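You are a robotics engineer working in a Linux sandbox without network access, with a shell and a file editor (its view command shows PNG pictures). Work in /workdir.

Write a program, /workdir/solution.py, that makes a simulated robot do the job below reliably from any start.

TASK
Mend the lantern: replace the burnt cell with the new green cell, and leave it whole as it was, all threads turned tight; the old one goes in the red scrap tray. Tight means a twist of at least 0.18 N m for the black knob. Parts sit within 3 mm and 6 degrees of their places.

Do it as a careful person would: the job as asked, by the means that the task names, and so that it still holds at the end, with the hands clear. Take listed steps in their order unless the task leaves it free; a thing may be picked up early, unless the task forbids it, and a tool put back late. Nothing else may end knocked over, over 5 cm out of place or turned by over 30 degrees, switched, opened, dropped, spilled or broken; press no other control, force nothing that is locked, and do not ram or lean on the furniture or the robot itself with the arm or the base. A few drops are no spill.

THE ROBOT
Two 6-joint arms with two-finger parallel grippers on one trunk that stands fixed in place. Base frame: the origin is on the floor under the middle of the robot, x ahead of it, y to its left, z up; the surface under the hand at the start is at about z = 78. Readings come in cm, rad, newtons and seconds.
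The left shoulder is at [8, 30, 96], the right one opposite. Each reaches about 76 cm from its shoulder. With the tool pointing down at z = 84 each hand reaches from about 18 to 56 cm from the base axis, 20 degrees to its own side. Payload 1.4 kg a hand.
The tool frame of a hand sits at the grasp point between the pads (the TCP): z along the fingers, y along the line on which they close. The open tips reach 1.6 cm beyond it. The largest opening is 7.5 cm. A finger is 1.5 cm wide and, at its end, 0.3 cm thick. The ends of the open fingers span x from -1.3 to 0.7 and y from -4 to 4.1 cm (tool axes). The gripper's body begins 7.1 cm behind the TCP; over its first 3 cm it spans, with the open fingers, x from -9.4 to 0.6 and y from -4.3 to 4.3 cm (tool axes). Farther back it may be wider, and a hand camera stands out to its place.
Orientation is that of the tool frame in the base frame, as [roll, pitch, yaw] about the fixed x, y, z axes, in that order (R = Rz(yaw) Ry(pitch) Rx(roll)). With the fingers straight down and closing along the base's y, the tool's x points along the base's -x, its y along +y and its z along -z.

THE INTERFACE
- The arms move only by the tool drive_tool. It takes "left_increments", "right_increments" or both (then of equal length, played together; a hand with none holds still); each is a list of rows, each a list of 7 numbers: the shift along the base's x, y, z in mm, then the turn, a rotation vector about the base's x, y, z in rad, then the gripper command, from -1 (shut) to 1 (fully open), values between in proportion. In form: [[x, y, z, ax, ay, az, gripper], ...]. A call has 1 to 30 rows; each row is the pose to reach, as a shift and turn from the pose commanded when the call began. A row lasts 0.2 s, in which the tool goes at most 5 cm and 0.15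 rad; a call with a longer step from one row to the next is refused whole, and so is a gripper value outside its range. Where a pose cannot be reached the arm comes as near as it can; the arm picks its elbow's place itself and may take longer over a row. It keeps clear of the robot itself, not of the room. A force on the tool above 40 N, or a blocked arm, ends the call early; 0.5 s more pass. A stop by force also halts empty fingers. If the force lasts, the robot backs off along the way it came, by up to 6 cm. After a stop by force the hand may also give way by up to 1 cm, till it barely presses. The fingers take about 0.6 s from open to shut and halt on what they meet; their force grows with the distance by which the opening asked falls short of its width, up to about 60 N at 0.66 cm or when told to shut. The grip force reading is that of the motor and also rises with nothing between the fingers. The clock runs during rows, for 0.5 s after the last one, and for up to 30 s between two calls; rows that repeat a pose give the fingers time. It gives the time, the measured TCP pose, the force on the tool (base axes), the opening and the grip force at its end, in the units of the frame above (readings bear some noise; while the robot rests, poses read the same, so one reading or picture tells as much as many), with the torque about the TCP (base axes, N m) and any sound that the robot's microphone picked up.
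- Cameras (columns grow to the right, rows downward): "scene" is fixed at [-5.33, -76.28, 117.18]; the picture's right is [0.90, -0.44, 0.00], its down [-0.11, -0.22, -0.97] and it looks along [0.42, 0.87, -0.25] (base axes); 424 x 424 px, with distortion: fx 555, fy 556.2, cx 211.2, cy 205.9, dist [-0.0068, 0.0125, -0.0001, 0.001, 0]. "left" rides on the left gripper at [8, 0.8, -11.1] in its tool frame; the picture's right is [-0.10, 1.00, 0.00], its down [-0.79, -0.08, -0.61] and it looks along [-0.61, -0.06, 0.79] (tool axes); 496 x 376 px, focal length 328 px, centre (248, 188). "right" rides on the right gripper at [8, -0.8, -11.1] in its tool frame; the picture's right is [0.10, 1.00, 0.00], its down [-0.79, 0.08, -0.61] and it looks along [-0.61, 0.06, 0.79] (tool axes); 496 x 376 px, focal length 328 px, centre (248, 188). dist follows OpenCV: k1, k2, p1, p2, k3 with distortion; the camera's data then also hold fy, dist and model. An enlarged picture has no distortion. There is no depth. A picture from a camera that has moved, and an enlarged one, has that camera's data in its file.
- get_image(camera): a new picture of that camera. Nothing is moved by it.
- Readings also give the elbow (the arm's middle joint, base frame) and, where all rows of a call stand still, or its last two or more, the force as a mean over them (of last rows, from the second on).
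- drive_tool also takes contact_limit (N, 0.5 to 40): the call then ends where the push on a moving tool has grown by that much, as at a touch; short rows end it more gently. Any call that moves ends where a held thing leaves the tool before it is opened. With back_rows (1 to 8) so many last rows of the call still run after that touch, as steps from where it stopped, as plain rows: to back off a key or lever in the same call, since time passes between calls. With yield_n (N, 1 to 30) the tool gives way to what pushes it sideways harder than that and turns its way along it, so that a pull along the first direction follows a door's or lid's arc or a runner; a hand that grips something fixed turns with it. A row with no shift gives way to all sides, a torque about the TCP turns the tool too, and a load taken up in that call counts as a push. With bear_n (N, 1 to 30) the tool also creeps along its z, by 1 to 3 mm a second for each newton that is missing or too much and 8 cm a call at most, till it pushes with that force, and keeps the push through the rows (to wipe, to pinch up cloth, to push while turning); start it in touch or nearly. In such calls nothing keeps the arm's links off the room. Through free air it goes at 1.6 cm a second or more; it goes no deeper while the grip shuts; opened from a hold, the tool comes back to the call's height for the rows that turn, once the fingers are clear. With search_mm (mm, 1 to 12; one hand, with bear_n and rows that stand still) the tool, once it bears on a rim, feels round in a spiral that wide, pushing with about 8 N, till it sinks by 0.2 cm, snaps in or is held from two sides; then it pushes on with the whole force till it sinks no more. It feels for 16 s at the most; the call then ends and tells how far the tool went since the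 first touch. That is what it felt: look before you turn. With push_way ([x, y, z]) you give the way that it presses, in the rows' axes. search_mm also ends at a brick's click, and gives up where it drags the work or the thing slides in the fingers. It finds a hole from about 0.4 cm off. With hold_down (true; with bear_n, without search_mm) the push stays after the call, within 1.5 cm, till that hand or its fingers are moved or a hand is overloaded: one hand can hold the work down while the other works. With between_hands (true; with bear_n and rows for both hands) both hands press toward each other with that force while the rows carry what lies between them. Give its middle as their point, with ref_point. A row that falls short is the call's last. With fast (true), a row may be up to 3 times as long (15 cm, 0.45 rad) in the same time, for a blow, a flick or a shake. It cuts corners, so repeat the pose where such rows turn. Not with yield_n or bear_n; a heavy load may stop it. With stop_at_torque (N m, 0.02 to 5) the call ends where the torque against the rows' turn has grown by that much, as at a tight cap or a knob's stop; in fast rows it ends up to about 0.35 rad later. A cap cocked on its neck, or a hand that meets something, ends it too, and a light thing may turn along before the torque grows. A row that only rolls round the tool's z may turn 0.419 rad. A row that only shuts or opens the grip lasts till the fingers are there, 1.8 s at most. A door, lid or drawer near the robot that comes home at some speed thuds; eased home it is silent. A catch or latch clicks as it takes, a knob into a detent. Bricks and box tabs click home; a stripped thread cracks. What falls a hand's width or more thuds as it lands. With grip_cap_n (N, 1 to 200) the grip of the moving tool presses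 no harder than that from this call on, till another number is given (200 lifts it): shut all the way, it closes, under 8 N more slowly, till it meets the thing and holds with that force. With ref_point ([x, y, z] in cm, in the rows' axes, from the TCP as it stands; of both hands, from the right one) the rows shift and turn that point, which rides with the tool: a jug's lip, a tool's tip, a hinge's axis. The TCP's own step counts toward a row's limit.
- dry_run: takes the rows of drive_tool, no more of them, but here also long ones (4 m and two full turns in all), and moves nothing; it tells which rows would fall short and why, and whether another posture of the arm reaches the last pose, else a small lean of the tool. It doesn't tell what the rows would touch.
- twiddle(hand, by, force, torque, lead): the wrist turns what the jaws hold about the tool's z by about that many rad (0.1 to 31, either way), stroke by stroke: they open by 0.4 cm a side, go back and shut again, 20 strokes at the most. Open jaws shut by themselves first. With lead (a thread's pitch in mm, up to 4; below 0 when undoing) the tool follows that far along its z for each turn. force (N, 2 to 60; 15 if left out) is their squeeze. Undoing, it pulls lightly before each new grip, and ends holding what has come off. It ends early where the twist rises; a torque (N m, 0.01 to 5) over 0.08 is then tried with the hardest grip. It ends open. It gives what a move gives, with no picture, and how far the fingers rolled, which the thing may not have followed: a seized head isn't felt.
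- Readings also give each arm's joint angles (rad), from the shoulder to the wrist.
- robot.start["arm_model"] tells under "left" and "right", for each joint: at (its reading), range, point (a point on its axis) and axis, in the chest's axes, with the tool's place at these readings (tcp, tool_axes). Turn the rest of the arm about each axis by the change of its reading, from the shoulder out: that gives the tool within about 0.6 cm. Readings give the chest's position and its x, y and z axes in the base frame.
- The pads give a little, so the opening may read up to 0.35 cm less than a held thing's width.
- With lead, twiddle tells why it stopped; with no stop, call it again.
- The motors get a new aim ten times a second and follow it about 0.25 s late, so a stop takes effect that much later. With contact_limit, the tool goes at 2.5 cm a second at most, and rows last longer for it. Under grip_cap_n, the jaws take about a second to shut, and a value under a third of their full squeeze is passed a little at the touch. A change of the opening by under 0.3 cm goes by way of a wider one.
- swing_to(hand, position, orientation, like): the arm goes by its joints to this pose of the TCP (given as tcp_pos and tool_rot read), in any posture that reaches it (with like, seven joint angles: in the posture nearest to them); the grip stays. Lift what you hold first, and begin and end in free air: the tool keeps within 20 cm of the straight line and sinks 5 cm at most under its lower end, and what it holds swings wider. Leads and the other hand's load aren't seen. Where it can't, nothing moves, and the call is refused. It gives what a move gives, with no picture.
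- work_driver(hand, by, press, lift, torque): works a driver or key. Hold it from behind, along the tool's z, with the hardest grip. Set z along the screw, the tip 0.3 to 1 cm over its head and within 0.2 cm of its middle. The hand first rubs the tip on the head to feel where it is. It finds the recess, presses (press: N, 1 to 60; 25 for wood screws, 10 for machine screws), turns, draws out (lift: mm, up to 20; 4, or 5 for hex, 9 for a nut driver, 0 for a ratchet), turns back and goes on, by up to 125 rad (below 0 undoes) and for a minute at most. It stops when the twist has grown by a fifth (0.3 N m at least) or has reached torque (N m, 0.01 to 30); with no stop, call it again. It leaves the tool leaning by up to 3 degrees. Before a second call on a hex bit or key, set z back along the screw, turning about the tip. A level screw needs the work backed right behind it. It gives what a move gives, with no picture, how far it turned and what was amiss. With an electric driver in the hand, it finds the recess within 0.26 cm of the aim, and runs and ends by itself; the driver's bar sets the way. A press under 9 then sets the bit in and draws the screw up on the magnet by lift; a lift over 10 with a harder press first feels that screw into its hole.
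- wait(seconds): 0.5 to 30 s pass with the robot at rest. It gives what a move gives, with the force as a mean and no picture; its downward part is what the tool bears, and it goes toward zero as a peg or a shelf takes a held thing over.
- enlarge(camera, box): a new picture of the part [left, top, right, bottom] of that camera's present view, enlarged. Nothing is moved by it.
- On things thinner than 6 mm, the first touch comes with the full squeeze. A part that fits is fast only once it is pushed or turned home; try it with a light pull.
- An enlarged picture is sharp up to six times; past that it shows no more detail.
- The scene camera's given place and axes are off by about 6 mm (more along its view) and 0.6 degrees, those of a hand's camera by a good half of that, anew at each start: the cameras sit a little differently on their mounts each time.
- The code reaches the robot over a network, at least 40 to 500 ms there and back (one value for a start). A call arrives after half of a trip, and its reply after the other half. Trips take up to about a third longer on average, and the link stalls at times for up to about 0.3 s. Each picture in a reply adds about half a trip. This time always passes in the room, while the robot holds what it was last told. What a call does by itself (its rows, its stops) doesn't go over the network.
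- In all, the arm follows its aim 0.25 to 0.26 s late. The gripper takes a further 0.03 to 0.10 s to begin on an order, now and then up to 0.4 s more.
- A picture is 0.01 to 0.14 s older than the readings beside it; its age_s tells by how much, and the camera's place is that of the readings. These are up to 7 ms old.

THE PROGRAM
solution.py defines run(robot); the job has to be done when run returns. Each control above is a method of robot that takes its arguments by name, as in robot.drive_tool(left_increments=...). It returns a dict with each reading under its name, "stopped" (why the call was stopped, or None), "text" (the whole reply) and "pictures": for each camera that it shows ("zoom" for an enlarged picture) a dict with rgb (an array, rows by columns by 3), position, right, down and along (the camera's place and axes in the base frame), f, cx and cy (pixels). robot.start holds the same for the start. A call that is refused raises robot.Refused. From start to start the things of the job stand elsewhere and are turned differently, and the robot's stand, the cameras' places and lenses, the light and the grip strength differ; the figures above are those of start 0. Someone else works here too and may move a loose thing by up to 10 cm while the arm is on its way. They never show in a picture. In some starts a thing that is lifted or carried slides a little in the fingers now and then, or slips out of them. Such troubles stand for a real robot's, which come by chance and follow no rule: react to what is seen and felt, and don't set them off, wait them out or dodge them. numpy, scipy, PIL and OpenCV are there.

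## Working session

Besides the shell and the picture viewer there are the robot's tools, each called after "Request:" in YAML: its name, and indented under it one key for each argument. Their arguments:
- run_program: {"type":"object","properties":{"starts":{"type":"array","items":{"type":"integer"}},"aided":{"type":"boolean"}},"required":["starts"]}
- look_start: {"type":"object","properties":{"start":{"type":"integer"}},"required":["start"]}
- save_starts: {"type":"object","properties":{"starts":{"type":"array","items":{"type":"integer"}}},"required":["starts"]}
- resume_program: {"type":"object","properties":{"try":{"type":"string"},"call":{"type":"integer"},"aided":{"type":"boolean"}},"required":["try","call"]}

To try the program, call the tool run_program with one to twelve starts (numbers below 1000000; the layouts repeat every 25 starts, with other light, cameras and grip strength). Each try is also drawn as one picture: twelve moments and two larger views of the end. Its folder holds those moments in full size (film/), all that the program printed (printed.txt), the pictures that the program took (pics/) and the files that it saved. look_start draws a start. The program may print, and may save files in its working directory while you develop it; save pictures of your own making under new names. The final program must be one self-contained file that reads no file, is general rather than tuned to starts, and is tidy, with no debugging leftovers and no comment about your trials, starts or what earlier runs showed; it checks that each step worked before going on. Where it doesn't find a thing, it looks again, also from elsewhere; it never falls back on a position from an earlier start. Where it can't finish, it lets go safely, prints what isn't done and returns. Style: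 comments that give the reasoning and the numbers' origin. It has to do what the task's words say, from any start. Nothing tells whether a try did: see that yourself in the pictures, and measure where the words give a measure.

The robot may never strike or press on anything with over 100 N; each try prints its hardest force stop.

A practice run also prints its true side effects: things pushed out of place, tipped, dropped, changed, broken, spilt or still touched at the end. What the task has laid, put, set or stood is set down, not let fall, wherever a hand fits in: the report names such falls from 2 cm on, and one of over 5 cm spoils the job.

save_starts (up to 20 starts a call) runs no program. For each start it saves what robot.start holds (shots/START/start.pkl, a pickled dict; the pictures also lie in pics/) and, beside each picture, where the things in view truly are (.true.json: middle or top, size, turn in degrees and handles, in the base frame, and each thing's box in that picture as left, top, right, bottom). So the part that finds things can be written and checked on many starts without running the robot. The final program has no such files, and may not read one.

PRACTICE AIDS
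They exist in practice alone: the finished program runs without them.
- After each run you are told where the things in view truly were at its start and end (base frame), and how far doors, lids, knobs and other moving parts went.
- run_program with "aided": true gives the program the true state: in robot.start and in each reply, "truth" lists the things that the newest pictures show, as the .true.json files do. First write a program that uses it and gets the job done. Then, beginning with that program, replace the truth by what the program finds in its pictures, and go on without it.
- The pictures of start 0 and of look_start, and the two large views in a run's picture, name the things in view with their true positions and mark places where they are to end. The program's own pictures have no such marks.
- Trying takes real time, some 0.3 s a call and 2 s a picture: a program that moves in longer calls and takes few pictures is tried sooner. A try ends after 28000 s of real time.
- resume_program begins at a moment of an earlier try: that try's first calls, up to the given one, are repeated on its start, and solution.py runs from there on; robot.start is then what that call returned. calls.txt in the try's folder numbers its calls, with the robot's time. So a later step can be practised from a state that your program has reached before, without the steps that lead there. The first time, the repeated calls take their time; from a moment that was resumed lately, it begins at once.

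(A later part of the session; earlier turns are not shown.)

```bash
cd /workdir && sed -n 790,1152p src/job.py; cat src/inject.py src/parts.py
```

```text
            raise Trouble("the lantern doesn't show well enough")

    def survey(self):
        self.body = self.find(self.lantern(), 2.5)
        self.hand.errors[SPOT] = self.body.p[:2]
        self.study()
        self.note_home()
        self.map_board()

    def locate_cell(self):
        if self.new.where == "lost":
            self.find_part(self.new)

    def work_spot(self):
        """A bare spot 35 to 38 cm from the shoulder, with a clear way to it and room round it, if there is one.

        The lantern walks toward the robot by up to 3 cm while its knob is turned, so it keeps 8 cm
        from the board's edge where it can.
        """
        feet, here, cell = spots(1), self.body.p, self.new.pose.p
        free = self.bare | (apart(feet, here) < 7)  # nearer than that, the lantern hides and shades the board
        reach, inland = apart(feet, self.hand.shoulder), depths(filled(self.bare), 1)
        good = (depths(free, 1) > 4.6) & (inland > 5.5) & (reach < apart(here, self.hand.shoulder) - 2)
        cost = (np.maximum(np.abs(reach - 35), 1) + 2 * np.maximum(reach - 38, 0) + 2 * np.maximum(8 - inland, 0)
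                + 0.1 * apart(feet, here) + 0.5 * np.maximum(13 - apart(feet, cell), 0))
        for foot in feet[good][np.argsort(cost[good])]:
            way = np.linspace(here, foot, 20)
            if (apart(way[:, None], feet[~free]).min() > 4.5
                    and apart(way, cell).min() > min(apart(here, cell) - 0.5, 7)):
                return foot
        return None

    def bring_near(self):
        """Beyond 38 cm the hand has to lean so far that pressing on the knob would tip or drag the lantern."""
        place = self.work_spot() if apart(self.body.p, self.hand.shoulder) > 38.5 else None
        if place is not None:
            self.shift_lantern(0, place)
            self.study()
            self.map_board()
        self.work_place = self.body.p

    def keep_place(self):
        """Between two strokes: stands the lantern back if it has walked, as long as the knob can bear it."""
        if apart(self.body.p, self.work_place) > 2.5 and self.undone < THREAD - 180:
            self.leave(self.knob_level())
            self.shift_lantern(0, self.work_place)
            self.plan_strokes()
            self.straddle(self.knob_level())

    def unscrew(self):
        hand, knob = self.hand, self.knob
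        self.plan_strokes()
        self.straddle(self.knob_level())
        force, press = HARD
        for _ in range(THREAD // self.span):  # strokes for twice the thread's length
            self.regrip(self.knob_level(), -self.span, knob.width, force)
            hand.follow([self.on_axis(self.knob_level(), -self.span)], press)
            turned = self.swing(self.knob_level(), self.span, 7, press=press, rest=1)
            # While the twist stays high it is the body that turns, not the knob.
            stuck = hand.twist < -SNUG - 0.05
            force, press = HARD if stuck else EASY
            self.undone += turned * (not stuck)
            hand.follow([self.on_axis(self.knob_level(), self.span)], rest=0)
            # The body creeps along by a degree or two a stroke, so the thread seems a little longer.
            if self.undone > THREAD + 30 and self.knob_comes_off():
                return
            hand.open(5.5)
            self.keep_place()
        raise Trouble("the knob doesn't come off")

    def take_off(self, part):
        if part is self.knob:
            self.unscrew()
        elif part.seat[:2].any():
            self.take(part, self.facing_well(), part.lean)
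        else:
            self.take(part, *self.way_in(part, self.pose(part).p, (part.lean, part.lean + 6)))

    def strip(self, part):
        if part.where == "lantern":
            if part is not self.knob:
                self.review_lantern()  # the body may have been turned a little with the knob
            self.take_off(part)
        if part is self.held:
            self.park()

    def turn_to_burnt_cell(self):
        """Turns the body till the burnt cell is on the hand's side of the rod: only there can it be gripped."""
        for _ in range(4):
            well = self.see_wells()
            if self.burnt.seat is None:
                self.burnt.seat = self.new.seat = turn(well) @ WELL
            self.turn_frame(well - heading(self.burnt.seat))
            if abs(self.facing_well()) < 20:
                return
            self.shift_lantern(-self.facing_well(), self.work_place)
        raise Trouble("the lantern doesn't turn")

    def tray_place(self, lean, depth=3):
        """The place deepest inside the tray at which the burnt cell can be stood with that lean."""
        places = self.tray[self.tray[:, 2] >= depth]
        for place in places[np.argsort(-places[:, 2])][::3]:
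            foot = at(place, BOARD_Z + TRAY_FLOOR)
            grip = self.pinch(foot + UP * self.burnt.grip, 0, lean)
            if self.hand.reaches(backed(grip, 0, 1.5), backed(grip, 2, 4.5)):
                return foot
        return None

    def scrap(self):
        cell = self.burnt
        if cell.where == "tray":
            return
        if cell is not self.held:
            if cell.where == "lantern":
                self.turn_to_burnt_cell()
            self.find_tray()
            # The cell stays upright, so the lean of its grip sets the reach; it may swing by 5 degrees.
            cell.lean = next((lean for depth, lean in product((4.5, 3), LEANS)
                              if lean >= cell.lean and self.tray_place(lean - 5, depth) is not None), LEANS[-1])
            if cell.where == "lantern":
                self.take_off(cell)
            else:
                self.fetch(cell, cell.lean)
        self.find_tray()
        foot = self.tray_place(min(self.lean, angle(self.in_hand.axis, -UP)) - 2)
        if foot is None:
            cell.lean += 6
            self.park()
            raise Trouble("the tray is out of reach")
        self.set_down(foot, "tray")
        if not self.tray_holds_cell(self.hand.look()):
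            cell.where = "lost"
            raise Trouble("the burnt cell isn't in the tray")

    def check_seat(self, part):
        """Looks, if need be from two places, whether a part is down on its seat, and takes it out if it isn't."""
        # The fit is good to 1 mm, but reads the knob 1.5 mm high where it meets the hat.
        limit = 0.35 if part is self.knob else 0.22
        for again in (False, True):
            if again:
                self.review_lantern((25, -25, 0), part)
            miss = self.seat_miss(part)
            if miss is not None and miss < limit:
                return
        if miss is None:
            part.where = "lost"
        else:
            self.take_off(part)
        raise Trouble(f"the {part.name} doesn't sit in its place")

    def load(self):
        cell = self.new
        if cell.where != "lantern":
            self.fetch(cell, cell.lean)
            self.insert(cell, self.facing_well())
        self.check_seat(cell)

    def restore(self, fully=True):
        """Turns the lantern as it stood, and stands it where it stood if fully, else on its work place."""
        for _ in range(5):
            seen = self.review_lantern() or self.button is None
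            if abs(wrap(self.home.yaw - self.body.yaw)) < 10 and not seen:
                # The button should have shown. If it isn't to a side either, a third of a turn is tried.
                if not any(self.review_lantern((yaw, 0.6 * yaw)) for yaw in (50, -50)):
                    self.turn_frame(-120)
            off, place = wrap(self.home.yaw - self.body.yaw), self.home.p if fully else self.work_place
            if abs(off) < 10 and apart(place, self.body.p) < 1.5:
                return
            self.shift_lantern(off, place)
        raise Trouble("the lantern doesn't stand as it stood")

    def mount(self, part):
        if part.where != "lantern":
            self.fetch(part, part.lean)
            foot = self.body(part.seat)
            # It is round, but goes back turned as it was where that is little trouble.
            as_it_was = np.clip(wrap(self.body.yaw - (self.carrying(foot, 0) @ self.in_hand).yaw), -60, 60)
            self.insert(part, self.way_in(part, foot, [self.lean], (as_it_was, *YAWS))[0])
        self.check_seat(part)

    def centre_globe(self):
        """Nips the globe lightly from two sides, twice over: that brings it onto the axis, where it drops home."""
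        hand = self.hand
        self.plan_strokes(45)
        self.straddle(GLOBE_GRIP, 7.5)
        for yaw in np.clip([0, -45, 45, -45, 45], -self.span, self.span):
            self.swing(GLOBE_GRIP, yaw, 8)
            self.glance(0.3)
            hand.settle(self.on_axis(GLOBE_GRIP, yaw), 0.08, 3)
            hand.shut(4)
            hand.open(7.5)
        self.swing(GLOBE_GRIP, 0, 8)
        hand.go(backed(hand.tool(), *STAND_OFF), step=1.5)
        self.jolted = False

    def cover(self):
        """The globe only stands on the tower; a jolt can leave it off its seat, and the hat high on it."""
        if self.jolted and self.hat.where != "lantern":
            if self.held:
                self.park()
            self.centre_globe()
        self.mount(self.hat)

    def start_knob(self):
        """Sets the knob on the rod, where it sinks by 4 mm, and turns it on till it bears the lantern."""
        hand, knob = self.hand, self.knob
        self.fetch(knob, knob.lean)
        # The hole takes the rod from 1.7 mm off, and the soft arm draws in by 1 mm as it goes down.
        for nudge in (0.1, 0.3, -0.1, 0.1, 0.5, -0.3):
            self.undone = THREAD
            over = self.line_up(knob, 0, nudge)
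            hand.go(over(knob.mouth - 1.0), step=0.3, press=0.5)
            self.glance(0.2, hand.look(self.body(UP * 13), 4.5))
            if self.foot_height() > ROD_TOP - 0.12:  # it has not sunk, but stands on the rod's end
                self.lift()
                continue
            knob.where, self.held = "lantern", None
            hand.follow([self.on_axis(self.knob_level(), 0)], 12)
            self.undone += self.swing(self.knob_level(), -self.span, 7, press=12)
            hand.follow([self.on_axis(self.knob_level(), -self.span)], rest=0)
            if not self.knob_comes_off():
                return self.release()
        raise Trouble("the knob doesn't go on the rod")

    def screw(self):
        hand, knob = self.hand, self.knob
        self.plan_strokes()
        if knob.where == "lantern":
            self.straddle(self.knob_level())
        else:
            self.start_knob()
        snug, firm = False, 0
        while self.undone > -THREAD:
            force, press = HARD if snug or self.undone < 2 * self.span + 30 else EASY
            self.regrip(self.knob_level(), self.span, knob.width, force)
            hand.follow([self.on_axis(self.knob_level(), self.span)], press)
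            while self.yaw() > 6 - self.span:
                # From the seat on, the twist grows by 0.1 N m in 8 degrees: that is the step near it.
                step = 8 if snug else max(8, abs(self.undone + 30) - 50)
                goal = max(self.yaw() - step - 2 * snug, -self.span)  # the wrist gives by 2 degrees
                self.undone += min(-2, self.swing(self.knob_level(), goal, 7, press=press, rest=1))
                snug = hand.twist > SNUG or (snug and hand.twist > SNUG - 0.1)
                firm += hand.twist > FIRM
                if hand.twist > TIGHT or firm > 12:  # after so many steps, it is the body that gives way
                    self.leave(self.knob_level())
                    self.undone = 0.0
                    return self.check_seat(knob)
                # A tool that has strayed from the axis is dragging the lantern: it has to grip afresh.
                if self.undone < -THREAD or apart(hand.tool().p, self.on_axis(0, self.yaw()).p) > 0.9:
                    break
            self.release()
            self.keep_place()
        self.undone = THREAD
        raise Trouble("the knob doesn't get tight")

    def withdraw(self):
        hand = self.hand
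        hand.open(7.5)
        self.travel(hand.aimed(at(hand.shoulder + [22, 0, 0], BOARD_Z + 22), 0, 15))

    def back_off(self, height):
        """Backs the hand out and up, to at least that height, and to no less than 20 cm from the shoulder."""
        tool = self.hand.tool()
        back = min(STAND_OFF[0], apart(tool.p, self.hand.shoulder) - 20)
        self.hand.go(self.raised(backed(tool, back, STAND_OFF[1]), height, 0), step=1.5)

    def free_hand(self):
        """After trouble: keeps what is still held, lets go of anything else, and backs away."""
        hand = self.hand
        hand.relax()
        if self.held and abs(hand.gap - self.held.width) > 0.6:
            self.held.pose, self.held.where, self.held = self.pose(self.held), "lost", None
        if self.held:
            self.lift()
        else:
            hand.open(7.5)
            self.back_off(0)
        if hand.astray:
            self.back_off(12)
            hand.find_command()

    def find_lantern(self, without):
        """Searches for a lantern that has gone from its place. If someone else has moved it, it belongs there."""
        before, carried = self.body, self.carried
        self.body = Pose(self.find(self.lantern(), 1.0).p, before.R)
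        self.hand.doubt_spot(10)
        self.review_lantern(without=without)
        if apart(before.p, self.body.p) > 3 and not carried:
            self.work_place = self.body.p
            if apart(before.p, self.home.p) < 3:
                self.note_home()

    def take_stock(self, yaw):
        """After trouble: looks from that side where the lantern is, and finds whatever has gone missing."""
        self.jolted |= self.tower.where != "lantern" or self.hat.where != "lantern"
        lost = [part for part in self.parts if part.where == "lost"]
        # A part may have dropped back into the lantern, and the hand gone on by 6 cm before it was missed.
        back = next((part for part in lost if part.pose and part.seat is not None
                     and apart(part.pose.p, self.body.p) < 8), None)
        try:
            self.review_lantern((yaw, 0, 25, -25), back)
        except Trouble:
            self.find_lantern(back)
        for part in lost:
            if part is back and self.seat_miss(part) is not None:
                part.where = "lantern"
            else:
                self.find_part(part)

    def steps(self):
        return [("get the arms ready", self.get_ready),
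                ("find the lantern", self.survey),
                ("find the new cell", self.locate_cell),
                ("bring the lantern near", self.bring_near),
                ("take off the knob", lambda: self.strip(self.knob)),
                ("take off the hat", lambda: self.strip(self.hat)),
                ("take off the light tower", lambda: self.strip(self.tower)),
                ("put the burnt cell in the tray", self.scrap),
                ("put in the new cell", self.load),
                ("turn the lantern back", lambda: self.restore(fully=False)),
                ("put on the light tower", lambda: self.mount(self.tower)),
                ("put on the hat", self.cover),
                ("screw the knob tight", self.screw),
                ("stand the lantern as it stood", self.restore),
                ("take the hand away", self.withdraw)]

    def attempt(self, step):
        """Does a step, and after trouble gets back to a known state and does it again."""
        for tries in range(7):
            try:
                if tries:
                    self.free_hand()
                    if self.anchor:
                        self.take_stock(YAWS[tries - 1])
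                return step()
            except (Trouble, self.robot.Refused) as trouble:
                last = trouble
        raise Trouble(last)

    def give_up(self):
        """Stands what is held on the board, and takes the hand away. Tells whether that worked."""
        for _ in range(3):
            with suppress(Trouble, self.robot.Refused):
                self.free_hand()
                if self.held:
                    self.park()
                self.withdraw()
                return True
        return False


def run(robot):
    job = Job(robot)
    steps = job.steps()
    for done, (_, step) in enumerate(steps):
        try:
            job.attempt(step)
        except Exception as trouble:  # whatever it is, the hand must not be left holding or pressing
            print(f"Gave up: {trouble}. Not done: {', '.join(name for name, _ in steps[done:])}.")
            if not job.give_up():
                print("The hand could not be got clear.")
            return
    print("The lantern is mended.")
# fault injection, for development only
RNG=[None];DONE=set()
def chance(key,p):
    if key in DONE: return False
    DONE.add(key);return RNG[0].random()<p
def wrong_place(j,p,keep):
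    for _ in range(200):
        q=p+turn(RNG[0].uniform(0,360))@[RNG[0].uniform(3,10),0,0]
        if all(apart(t.pose.p,q)>t.radius+5 for t in keep) and j.bare[np.argmin(apart(spots(1),q))]: return q
    return p
def inject():
    lift=Handling.lift
    def lift2(j):
        hand,part=j.hand,j.held
        near=apart(j.pose(part).p,j.body.p)<3
        if not(part is j.knob and near) and chance(('drop',part.name,near),P_DROP):
            h=RNG[0].uniform(1.5,3.8);flag=RNG[0].random()<.5
            note(' %% INJECT drop',part.name,'near' if near else 'board','%.1f'%h,'flagged' if flag else 'unflagged')
            t=hand.tool();up=max(.8,part.clear+1.3-j.foot_height()) if near else 4
            hand.go(backed(t,0 if near else max(0,h-1.2)*1.07,min(h,up)),step=1.0)
            hand.open(part.width+.5);hand.shut(part.force)
            if flag: hand.astray=True;raise Trouble('injected: the held thing left the tool')
            hand.go(backed(t,0,up),backed(t,4,up)) if near else hand.go(backed(t,3,up))
            return j.see_held()
        lift(j)
    Handling.lift=lift2
    fetch=Handling.fetch
    def fetch2(j,part,lean):
        if part.where=='board' and chance(('move',part.name),P_MOVE):
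            q=wrong_place(j,part.pose.p,j.around(part));note(' %% INJECT move',part.name,part.pose.p,q);part.pose=Pose(q,part.pose.R)
        fetch(j,part,lean)
    Handling.fetch=fetch2
    straddle=Handling.straddle
    def straddle2(j,*a):
        if chance(('lantern',j.done),P_LANTERN):
            q=wrong_place(j,j.body.p,j.loose());note(' %% INJECT move lantern',j.body.p,q);j.body=Pose(q,j.body.R);j.carried=True
        straddle(j,*a)
    Handling.straddle=straddle2
    find_tray=Bench.find_tray
    def find_tray2(j):
        if j.tray is not None and chance('tray',P_MOVE):
            d=turn(RNG[0].uniform(0,360))@[RNG[0].uniform(3,10),0,0];note(' %% INJECT move tray',d);j.tray=j.tray+d
        find_tray(j)
    Bench.find_tray=find_tray2
P_DROP,P_MOVE,P_LANTERN=.4,.5,.1
run1=run
def run(robot):
    RNG[0]=np.random.default_rng(int(np.asarray(robot.start['pictures']['left']['rgb']).sum()));inject();run1(robot)
from vision import *

# ------------------------------------------------------------------------------------------------
# The parts, in cm from each one's own foot. These are the lantern's measures, taken from close-up
# pictures; a rounded edge is drawn a little short, as it shows.
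# ------------------------------------------------------------------------------------------------

BOARD_Z = 78.8  # top of the rework board
BODY = [Cone(0, 0.3, 3.6, 3.6, "green"), Cone(0.3, 0.6, 3.6, 2.99, "green"), Cone(0.6, 4.68, 2.99, 2.99, "green", True),
        Cone(4.68, 5.0, 2.7, 2.62, "green", bore=2.5)]
ROD = [Cone(5.0, 13.7, 0.3, 0.3, "any"), Cone(13.7, 14.68, 0.275, 0.275, "any"), Cone(14.68, 14.8, 0.275, 0.19, "any")]
TOWER = [Cone(0.03, 2.78, 2.99, 2.99, "green", True), Cone(2.78, 7.0, 2.7, 2.7, None)]  # with the clear globe on it
HAT = [Cone(0, 0.3, 2.4, 2.4, None), Cone(0.3, 0.5, 3.5, 3.5, "green"), Cone(0.5, 1.15, 3.5, 1.2, "green"),
       Cone(1.15, 2.23, 1.2, 1.2, "green", True)]
KNOB = [Cone(0, 1.42, 1.39, 1.39, "dark", True), Cone(1.42, 1.6, 1.39, 0.5, "dark")]
# A cell's can, the silver band and the rim above it, and the ring and button of its terminal.
GREEN_CELL = [Cone(z0, z1, r, r, "green", True) for z0, z1, r in
              ((0.03, 5.63, 0.92), (5.63, 6.25, 0.92), (6.25, 6.37, 0.9), (6.37, 6.38, 0.58), (6.38, 6.48, 0.37))]
ANY_CELL = [Cone(0.03, 6.37, 0.92, 0.92, "any")]
ROD_TOP = 14.8
WELL = np.array([1.45, 0, 0.45])  # a cell's foot in the lantern; the other well lies opposite
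BUTTON = np.array([3.05, 0, 2.95])  # middle of the black button on the body's side
WHOLE, STRIPPED = 2.4, 1.4  # the lantern's weight (N), from how far the arm sags under it
TRAY_FLOOR, TRAY_RIM = 0.4, 3.5  # above the board
GLOBE_GRIP = 8.6  # height of the fingertips on the globe in the whole lantern: just over the sleeve
PITCH, THREAD = 0.1, 6 * 360  # of the knob's thread (cm), and its length (degrees)
```

```bash
cd /workdir && cat src/vision.py | head -c 16000; cat src/dev.py | head -c 6000
```

```text
from geo import *

# ------------------------------------------------------------------------------------------------
# Seeing. Everything that is handled is round, so it is modelled as a stack of cones, and its pose
# is found by laying the stack's outline on the edges in a picture.
# ------------------------------------------------------------------------------------------------

# look: what tells its edge from the surroundings ("green", "dark", "any" contrast, or None for
# none); shaded: its edges also show against its own colour; bore: radius of an opening at its top.
Cone = namedtuple("Cone", "z0 z1 r0 r1 look shaded bore", defaults=(False, 0.0))
NEAR = 4  # px; so near to where an edge belongs, any contrast is taken for it


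def lifted(cones, h):
    return [c._replace(z0=c.z0 + h, z1=c.z1 + h) for c in cones]


def looking(cones, look):
    return [c._replace(look=look) for c in cones]


class Thing:
    def __init__(self, name, cones, pose=None):
        self.name, self.cones, self.pose = name, cones, pose

    def placed(self, pose):
        return Thing(self.name, self.cones, pose)

    def swollen(self, by):
        cones = [Cone(c.z0 - by, c.z1 + by, c.r0 + by, c.r1 + by, c.look) for c in self.cones]
        return Thing(self.name, cones, self.pose)

    @property
    def height(self):
        return max(c.z1 for c in self.cones)

    @property
    def radius(self):
        return max(max(c.r0, c.r1) for c in self.cones)

    def distance(self, points):
        """How far points are from it, with each cone taken for a cylinder."""
        x = self.pose.inv()(points)
        out, z = np.hypot(x[:, 0], x[:, 1]), x[:, 2]
        return np.min([np.hypot(np.maximum(out - max(c.r0, c.r1), 0), z - z.clip(c.z0, c.z1)) for c in self.cones], 0)

    def hides(self, eye, points, look=None):
        """Which lines of sight pass through it (through its cones of one look, if that is given)."""
        inverse = self.pose.inv()
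        o = inverse(eye)
        d = inverse(points) - o
        dz = np.where(np.abs(d[:, 2]) < 1e-6, 1e-6, d[:, 2])
        hidden = np.zeros(len(points), bool)
        for c in self.cones:
            if look and c.look != look:
                continue
            t0, t1 = (c.z0 - o[2]) / dz, (c.z1 - o[2]) / dz
            near, far = np.maximum(np.minimum(t0, t1), 0), np.minimum(np.maximum(t0, t1), 1)
            # A t^2 + 2 B t + C is negative where the line is inside the cone.
            taper = (c.r1 - c.r0) / (c.z1 - c.z0)
            r, dr = c.r0 + taper * (o[2] - c.z0), taper * d[:, 2]
            A, B, C = (d[:, :2] ** 2).sum(1) - dr ** 2, d[:, :2] @ o[:2] - r * dr, o[:2] @ o[:2] - r ** 2
            deepest = np.clip(-B / np.where(np.abs(A) < 1e-9, 1e-9, A), near, np.maximum(near, far))
            inside = np.min([A * t * t + 2 * B * t + C for t in (near, far, deepest)], 0) < 0
            hidden |= (near < far) & inside & (np.hypot(*(o[:2] + t1[:, None] * d[:, :2]).T) >= c.bore)
        return hidden

    def outline(self, eye, others=(), shading=False, step=0.2):
        """Points of its outline as seen from the eye, their outward normals, and their looks."""
        o = self.pose.inv()(eye)
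        rows, owners = [], []
        for c in self.cones:
            if c.look is None:
                continue
            for r, z in ((c.r0, c.z0), (c.r1, c.z1)):
                a = np.linspace(0, 2 * np.pi, max(16, int(2 * np.pi * r / step)), endpoint=False)
                out = np.c_[np.cos(a), np.sin(a), 0 * a]
                rows.append(np.c_[out * r + UP * z, np.cross(UP, out), out])
            grazing = (c.r0 + (c.r1 - c.r0) * (o[2] - c.z0) / (c.z1 - c.z0)) / np.hypot(*o[:2])
            n = int((c.z1 - c.z0) / step)
            for side in (-1, 1) if abs(grazing) < 1 and n else ():
                a = np.arctan2(o[1], o[0]) + side * np.arccos(grazing)
                out = np.array([np.cos(a), np.sin(a), 0])
                low, high = out * c.r0 + UP * c.z0, out * c.r1 + UP * c.z1
                line = low + np.outer((np.arange(n) + 0.5) / n, high - low)
                rows.append(np.c_[line, np.tile(np.r_[unit(high - low), out], (n, 1))])
            owners += [c] * (sum(map(len, rows)) - len(owners))
        rows, looks = np.vstack(rows), np.array([c.look for c in owners])
        points, along, out = self.pose(rows[:, :3]), rows[:, 3:6] @ self.pose.R.T, rows[:, 6:] @ self.pose.R.T
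        normals = np.cross(points - eye, along)
        normals *= (np.sign((normals * out).sum(1) + 1e-12) / np.linalg.norm(normals, axis=1))[:, None]
        # An edge shows if nothing stands before it; before its own colour it shows by shading only.
        keep, inner = np.ones(len(points), bool), np.zeros(len(points), bool)
        behind = eye + 3 * (points + 0.1 * normals - eye)
        for thing in (self, *others):
            keep &= ~thing.hides(eye, points + 0.02 * normals)
            for look in set(looks):
                inner |= (looks == look) & thing.hides(eye, behind, look)
        keep &= ~inner | [shading and c.shaded for c in owners]
        return points[keep], normals[keep], np.where(inner, "shade", looks)[keep]


class View:
    """A picture with its camera; pose is where the camera is believed to be, read where it is told to be."""

    def __init__(self, picture):
        u, _, v = np.linalg.svd(np.array([picture["right"], picture["down"], picture["along"]], float).T)
        self.pose = self.read = Pose(picture["position"], u @ v)
        self.f = np.array([picture["f"], picture.get("fy", picture["f"])], float)
        self.centre = np.array([picture["cx"], picture["cy"]]) - 0.5  # counted from a pixel's middle
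        self.rgb = np.asarray(picture["rgb"], np.float32)
        self.h, self.w = self.rgb.shape[:2]
        if "dist" in picture:
            lens = np.vstack([np.c_[np.diag(self.f), self.centre], [0, 0, 1]])
            self.rgb = cv2.undistort(self.rgb, lens, np.array(picture["dist"], float))
        self.covered = np.zeros((self.h, self.w), np.uint8)  # by the gripper itself
        self.sharp = cv2.GaussianBlur(self.rgb, (0, 0), 0.5)
        # Ratios and logarithms, so that the light's strength drops out; the added constants keep
        # the grain of dark pixels down. A clear edge is a step of 0.2 to 0.5 in any of them.
        soft = cv2.GaussianBlur(self.rgb, (0, 0), 0.8)
        r, g, b = np.moveaxis(soft, 2, 0)
        light = soft.mean(2) + 15
        self.maps = {"green": (g - (r + b) / 2) / light, "red": (r - np.maximum(g, b) - np.abs(g - b)) / light,
                     "dark": -0.45 * np.log(soft.max(2) + 12), "any": 0.3 * np.log(soft + 12)}

    def project(self, points, pose=None):
        pose = pose or self.pose
        x = (np.asarray(points) - pose.p) @ pose.R
        return x[..., :2] / np.maximum(x[..., 2:], 1e-3) * self.f + self.centre

    def ray(self, uv):
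        return np.concatenate([(uv - self.centre) / self.f, np.ones(uv.shape[:-1] + (1,))], -1) @ self.pose.R.T

    def shows(self, uv):
        inside = ((uv > 3) & (uv < [self.w - 4, self.h - 4])).all(-1)
        u, v = np.moveaxis(np.where(inside[..., None], uv, 0).round().astype(int), -1, 0)
        return inside & (self.covered[v, u] == 0)

    def sample(self, image, uv):
        uv = np.clip(uv, -1, 1e4).astype(np.float32)
        return cv2.remap(image, uv[..., 0], uv[..., 1], cv2.INTER_LINEAR, borderMode=cv2.BORDER_REPLICATE)

    def value(self, look, points):
        """How much the picture has that look where these points show."""
        return self.sample(self.maps[look], self.project(points)[None])[0]

    def step(self, look, inner, outer):
        """How much more the picture has that look at the inner than at the outer pixels."""
        image = self.maps["any" if look == "shade" else look]
        change = self.sample(image, inner) - self.sample(image, outer)
        return np.linalg.norm(change, axis=2) if image.ndim == 3 else change

    def edges(self, uv, normals, looks, reach):
        """Along each normal, how far off (px) the nearest clear edge of that look lies, and its strength."""
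        shifts = np.arange(-reach - 1, reach + 1.01, 0.5)
        offsets, strength = np.zeros(len(uv)), np.zeros(len(uv))
        for look in set(looks):
            mine = looks == look
            n = normals[mine, None]
            lines = [uv[mine, None] + shifts[:, None] * n + aside * n[..., ::-1] * [1, -1] for aside in (-1.5, 0, 1.5)]
            steps, plain = (np.mean([self.step(kind, line - n, line + n) for line in lines], 0)
                            for kind in (look, "any"))
            if reach <= NEAR:
                steps = np.maximum(steps, plain / 2)
            best = np.argmax(np.minimum(steps, 0.25 + 0.2 * steps) * np.exp(-0.5 * (shifts / reach) ** 2), 1)
            # The maps aren't linear in the light and would shift the edge; the plain colours don't.
            slope = np.linalg.norm(sum(self.sample(self.sharp, line - n) - self.sample(self.sharp, line + n)
                                       for line in lines), axis=2)
            peak = np.argmax(slope * (np.abs(shifts - shifts[best, None]) <= 1.5), 1).clip(1, len(shifts) - 2)
            rows = np.arange(len(peak))
            a, b, c = (slope[rows, peak + k] for k in (-1, 0, 1))
            offsets[mine] = shifts[peak] + 0.5 * np.clip((a - c) / np.minimum(2 * (a - 2 * b + c), -1e-6), -1, 1)
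            strength[mine] = steps[rows, best]
        return offsets, strength

    def outline(self, thing, others, shading=False):
        """The part of a thing's outline that is in the picture."""
        points, normals, looks = thing.outline(self.pose.p, others, shading)
        shown = self.shows(self.project(points))
        return points[shown], normals[shown], looks[shown]

    def match(self, points, normals, looks, margin):
        """Scores, from 0 to 1, of many outlines (rows): the contrast between just inside and just outside."""
        inner, outer = (self.project(points + side * margin * normals) for side in (-1, 1))
        seen = self.shows(inner) & self.shows(outer)
        total = sum((np.clip(self.step(look, inner[:, looks == look], outer[:, looks == look]) / 0.2, 0, 1)
                     * seen[:, looks == look]).sum(1) for look in set(looks))
        return total / np.maximum(seen.sum(1), 0.7 * len(looks) + 1)

    def fit(self, thing, others, spread, aside=None):
        """The thing's pose in this picture, and the share of its outline that is then found on edges.

        spread: how far off the pose it has may be: ahead, aside and up (cm), in pitch and roll (degrees).
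        """
        up = thing.pose.axis
        ahead = unit(np.cross(self.pose.R[:, 0] if aside is None else aside, up))
        axes, spread = np.array([ahead, np.cross(up, ahead), up]), np.array(spread) * [1, 1, 1, DEG, DEG]
        points, normals, looks = self.outline(thing, others)
        if len(points) < 12:
            return thing.pose, 0.0
        # Things nearby offer wrong edges, so the fit starts from the pose it has and from the best
        # few of a grid of shifts, and the best ending is kept.
        margin = max(0.1, spread[:3].max() / 4)
        grid = np.array(list(product(*(np.arange(-n, n + 1) * margin for n in (2 * spread[:3] / margin).astype(int)))))
        some = slice(None, None, len(points) // 100 + 1)
        score = self.match(points[some] + (grid @ axes)[:, None], normals[some], looks[some], margin)
        score *= np.exp(-0.03 * ((grid / spread[:3]) ** 2).sum(1))
        starts = [np.zeros(3)] + [shift for shift in peaks(grid, score, 2.5 * margin, 2) if shift.any()]
        reach = 1.5 * margin * self.f[0] / np.linalg.norm(points.mean(0) - self.pose.p)
        return max((self.refine(thing, others, axes, spread, shift, reach) for shift in starts), key=lambda r: r[0])[1:]

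    def refine(self, thing, others, axes, spread, shift, first_reach):
        middle = UP * (thing.height + min(c.z0 for c in thing.cones)) / 2
        pose, tilts = thing.pose.shifted(shift @ axes), axes[[1, 0]]
        for reach in np.r_[np.geomspace(np.clip(first_reach, 5, 14), 3, 4), 2.5, 2.5]:
            points, normals, looks = self.outline(thing.placed(pose), others, reach <= NEAR)
            if np.sum(looks != "shade") < 12:
                return -np.inf, thing.pose, 0.0
            uv = self.project(points)
            ways = (normals @ self.pose.R)[:, :2]
            flat = np.linalg.norm(ways, axis=1)
            offsets, strength = self.edges(uv, ways / flat[:, None], looks, reach)
            pixels_per_cm = self.f[0] / ((points - self.pose.p) @ self.pose.axis) / flat
            J = np.c_[normals @ axes.T, np.cross(points - pose(middle), normals) @ tilts.T] * pixels_per_cm[:, None]
            gone = np.r_[axes @ (pose(middle) - thing.pose(middle)), tilts @ swing(thing.pose.axis, pose.axis)]
            change = robust(J, offsets, strength, spread, gone, reach)
            pose = pose.turned(rot(change[3:] @ tilts), pose(middle)).shifted(change[:3] @ axes)
        miss, found = np.abs(offsets - J @ change), strength > 0.07
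        merit = np.mean(found * np.exp(-0.5 * miss ** 2)) - 0.005 * np.sum(((gone + change) / spread) ** 2)
        return merit, pose, np.mean((found & (miss < 1.3))[looks != "shade"])

    def search(self, thing, feet, margin):
        """The few of many places on one level where the thing, standing upright, suits the picture best."""
        eye = self.pose.p
        feet = feet[self.shows(self.project(feet + UP * thing.height / 2))]
        if not len(feet):
            return []
        # One outline serves for all places, once it is turned to face the camera.
        away = feet[:, :2] - eye[:2]
        distance = np.linalg.norm(away, axis=1)
        points, normals, looks = thing.placed(Pose()).outline(
            np.array([-np.median(distance), 0, eye[2] - feet[0, 2]]), step=thing.radius / 4)
        ahead = np.c_[away / distance[:, None], np.zeros(len(feet))]
        axes = np.stack([ahead, np.cross(UP, ahead), np.tile(UP, (len(feet), 1))], 1)
        score = self.match(feet[:, None] + points @ axes, normals @ axes, looks, margin)
        return peaks(feet, score, 2 * thing.radius, 4, 0.45)


def peaks(places, score, apart, count, least=0.0):
    found = []
    while len(found) < count and score.max() > least:
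        found.append(places[np.argmax(score)])
        score = score * (np.linalg.norm(places - found[-1], axis=1) > apart)
    return found


def robust(J, offsets, strength, spread, gone, reach):
    """Least squares for edge offsets (px), with faint and stray edges weighted down."""
    change, prior = np.zeros(J.shape[1]), np.diag(spread ** -2.0)
    for scale in (reach, reach / 2, max(0.6, reach / 4), max(0.5, reach / 5)):
        # Neighbouring edge points err together, so each counts as if it were 2 px off.
        weight = np.clip((strength - 0.03) / 0.08, 0, 1) / (1 + ((offsets - J @ change) / scale) ** 2) ** 2 / 4
        change = np.linalg.solve(J.T @ (J * weight[:, None]) + prior, J.T @ (weight * offsets) - prior @ gone)
    return change
from job import *
import pickle, time, traceback
np.set_printoptions(precision=2,suppress=True,linewidth=220)
J=[None];LAST={}
def note(*a):
    with open('notes.txt','a') as f: print(*a,file=f)
def plain(v): return (v.p,v.R) if isinstance(v,Pose) else v
def dump(**d):
    with open('log.pkl','ab') as f: pickle.dump({k:plain(v) for k,v in d.items()},f)
SHORT={'black knob':'K','lantern body':'B','lantern hat':'H','lantern globe':'G','light tower':'T','green cell':'gc','burnt cell':'bc','red scrap tray':'tray'}
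def tru(*names):
    ts=[t for t in LAST.get('truth') or [] if t['name'] in SHORT and 'centre' in t and (not names or SHORT[t['name']] in names)]
    return ' | '.join(f"{SHORT[t['name']]} {' '.join('%g'%x for x in t['centre'])} y{t.get('yaw',0):g}"+(f" t{t['tilt']}" if t.get('tilt') else '') for t in ts)
class Spy:
    def __init__(s,robot): s.r=robot;s.start=robot.start;s.Refused=robot.Refused;s.n=0
    def __getattr__(s,name):
        def call(**kw):
            r=getattr(s.r,name)(**kw);s.n+=1
            if name!='drive_tool': LAST['truth']=r.get('truth');LAST['n']=s.n
            else:
                extra=[x for x in r['text'].split('\n') if x and not x.startswith(('left_','right_','chest','t:','left joints','right joints','head pan','stops so far'))]
                if extra or r['stopped']: note('   !!',s.n,r['stopped'],extra)
            return r
        return call
def wrap_method(cls,name,before=None,after=None):
    f=getattr(cls,name)
    def g(self,*a,**k):
        if before: before(self,*a,**k)
        r=f(self,*a,**k)
        if after: after(self,r,*a,**k)
        return r
    setattr(cls,name,g)
def hook():
    def after_follow(h,r,goals,press=0,**k):
        T=h.tool();g=goals[-1];e=T.p-g.p;a=ahead(g)
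        note('      mv',h.robot.n,'t',h.reply['t'],'tip',T(TIP)-UP*BOARD_Z,'err',np.array([e@a,e@np.cross(UP,a),e[2]]),np.degrees(rotvec(T.R@g.R.T)).round(1),'P',press,'F',np.array(h.reply[h.side+'_wrist_force']).round(0),'Tz',h.twist,'gap',h.gap)
    wrap_method(Hand,'follow',after=after_follow)
    def after_look(h,v,*a,**k):
        j=J[0];v.n=LAST['n']
        dump(kind='look',side=h.side,n=v.n,r={k:x for k,x in h.reply.items() if k not in('pictures','arm_model')},tool=h.tool(),pose=v.pose,errors=h.errors.copy(),truth=LAST['truth'])
    wrap_method(Hand,'look',after=after_look)
    wrap_method(Hand,'shut',after=lambda h,r,f:note('    shut',f,h.gap,h.reply['left_grip_force']))
    def after_fit(v,r,thing,others,spread,aside=None):
        p=r[0];m=UP*thing.height/2
        note('    fit',getattr(v,'n',0),thing.name,'sp',spread[0],'share %.2f'%r[1],'foot',p.p-UP*BOARD_Z,'tilt',np.degrees(p.axis[:2]).round(1),'moved',p(m)-thing.pose(m))
        dump(kind='fit',n=getattr(v,'n',0),name=thing.name,cones=[tuple(c) for c in thing.cones],prior=thing.pose,found=p,share=r[1],view=v.pose,spread=spread,aside=aside,others=[(o.name,[tuple(c) for c in o.cones],plain(o.pose)) for o in others])
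    wrap_method(View,'fit',after=after_fit)
    def state(j,r,*a,**k):
        rel=j.body.inv()(j.pose(j.held).p) if j.held else ''
        note('   = rel',rel,'head %.0f'%heading(j.body.R[:,0]),'||',tru())
    wrap_method(Bench,'see_lantern',after=state);wrap_method(Bench,'see_part',after=lambda j,r,p,d:p.where!='lantern' and state(j,r))
    wrap_method(Bench,'see_held',after=lambda j,r,*a:note('   = held',j.in_hand.p,'pitch %.1f'%(angle(j.in_hand.axis,-UP)-j.lean),'||',tru()))
    def fmt(x): return x.name if isinstance(x,Thing) else ('%.1f'%x if isinstance(x,float) else '' if isinstance(x,(View,Pose,tuple)) else x)
    for n in 'find take lift lower let_go set_down park fetch line_up insert straddle regrip shift_lantern free_hand take_stock find_part'.split():
        wrap_method(Job,n,before=lambda j,*a,n=n,**k:note('  >',n,*map(fmt,a)))
    for n in 'work_spot see_button see_wells see_tray seat_miss knob_comes_off way_in tray_place ground_is tray_holds_cell'.split():
        wrap_method(Job,n,after=lambda j,r,*a,n=n,**k:note('  <',n,r,*map(fmt,a),'rise %.0f'%j.undone))
    wrap_method(Job,'plan_strokes',after=lambda j,r,*a:note('  < span',j.span,j.knob.lean,np.degrees(j.hand.errors[:8]),j.hand.errors[8],j.hand.errors[11:14]))
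    wrap_method(Job,'plan',after=lambda j,r,g:(r[1]<-.3) and note('  < TIGHT WAY',r[1],len(r[0])))
    wrap_method(Hand,'find_command',after=lambda h,r:note('  < find_command'))
    f=Trouble.__init__
    def init(s,*a): f(s,*a);note(' ## TROUBLE',*a)
    Trouble.__init__=init
    def attempt(j,step,f=Job.attempt):
        k=j.done=getattr(j,'done',-1)+1
        if not(RESUME and k<RESUME['k']): note('STEP',k,step.__name__ if 'lambda' not in step.__name__ else j.steps()[k][0],'call',j.robot.n,'t',j.hand.reply['t'],'real %.0f'%(time.time()-T0))
        if RESUME and k<RESUME['k']: return
        save(j,k);f(j,step)
    Job.attempt=attempt
    wrap_method(Job,'__init__',after=lambda j,r,robot:(J.__setitem__(0,j),RESUME and restore(j)))
def pack(o):
    return {k:('A',v[0],v[1].p,v[1].R) if k=='anchor' and v else ('P',v.p,v.R) if isinstance(v,Pose) else ('N',v.name) if isinstance(v,Part) else ('V',v) for k,v in o.__dict__.items() if k not in('robot','hand','chain','wide','reply','cones','parts','done','mouth','grip','width','force')}
def save(j,k):
    st={a:b for a,b in j.robot.start.items() if a not in('pictures','truth')};st['pictures']={'left':{a:b for a,b in j.robot.start['pictures']['left'].items() if a!='rgb'}}
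    pickle.dump(dict(k=k,n=j.robot.n,start=st,hand=pack(j.hand),job=pack(j),parts=[pack(p) for p in j.parts]),open(f'cp_{k}.pkl','wb'))
def restore(j):
    P={p.name:p for p in j.parts};j.robot.n=RESUME['n']
    for o,d in[(j.hand,RESUME['hand']),(j,RESUME['job'])]+list(zip(j.parts,RESUME['parts'])):
        for k,v in d.items(): setattr(o,k,(v[1],Pose(*v[2:])) if v[0]=='A' else Pose(*v[1:]) if v[0]=='P' else P[v[1]] if v[0]=='N' else v[1])
RESUME=None
T0=time.time();run0=run
def run(robot):
    hook()
    spy=Spy(robot)
    if RESUME: spy.start=RESUME
```

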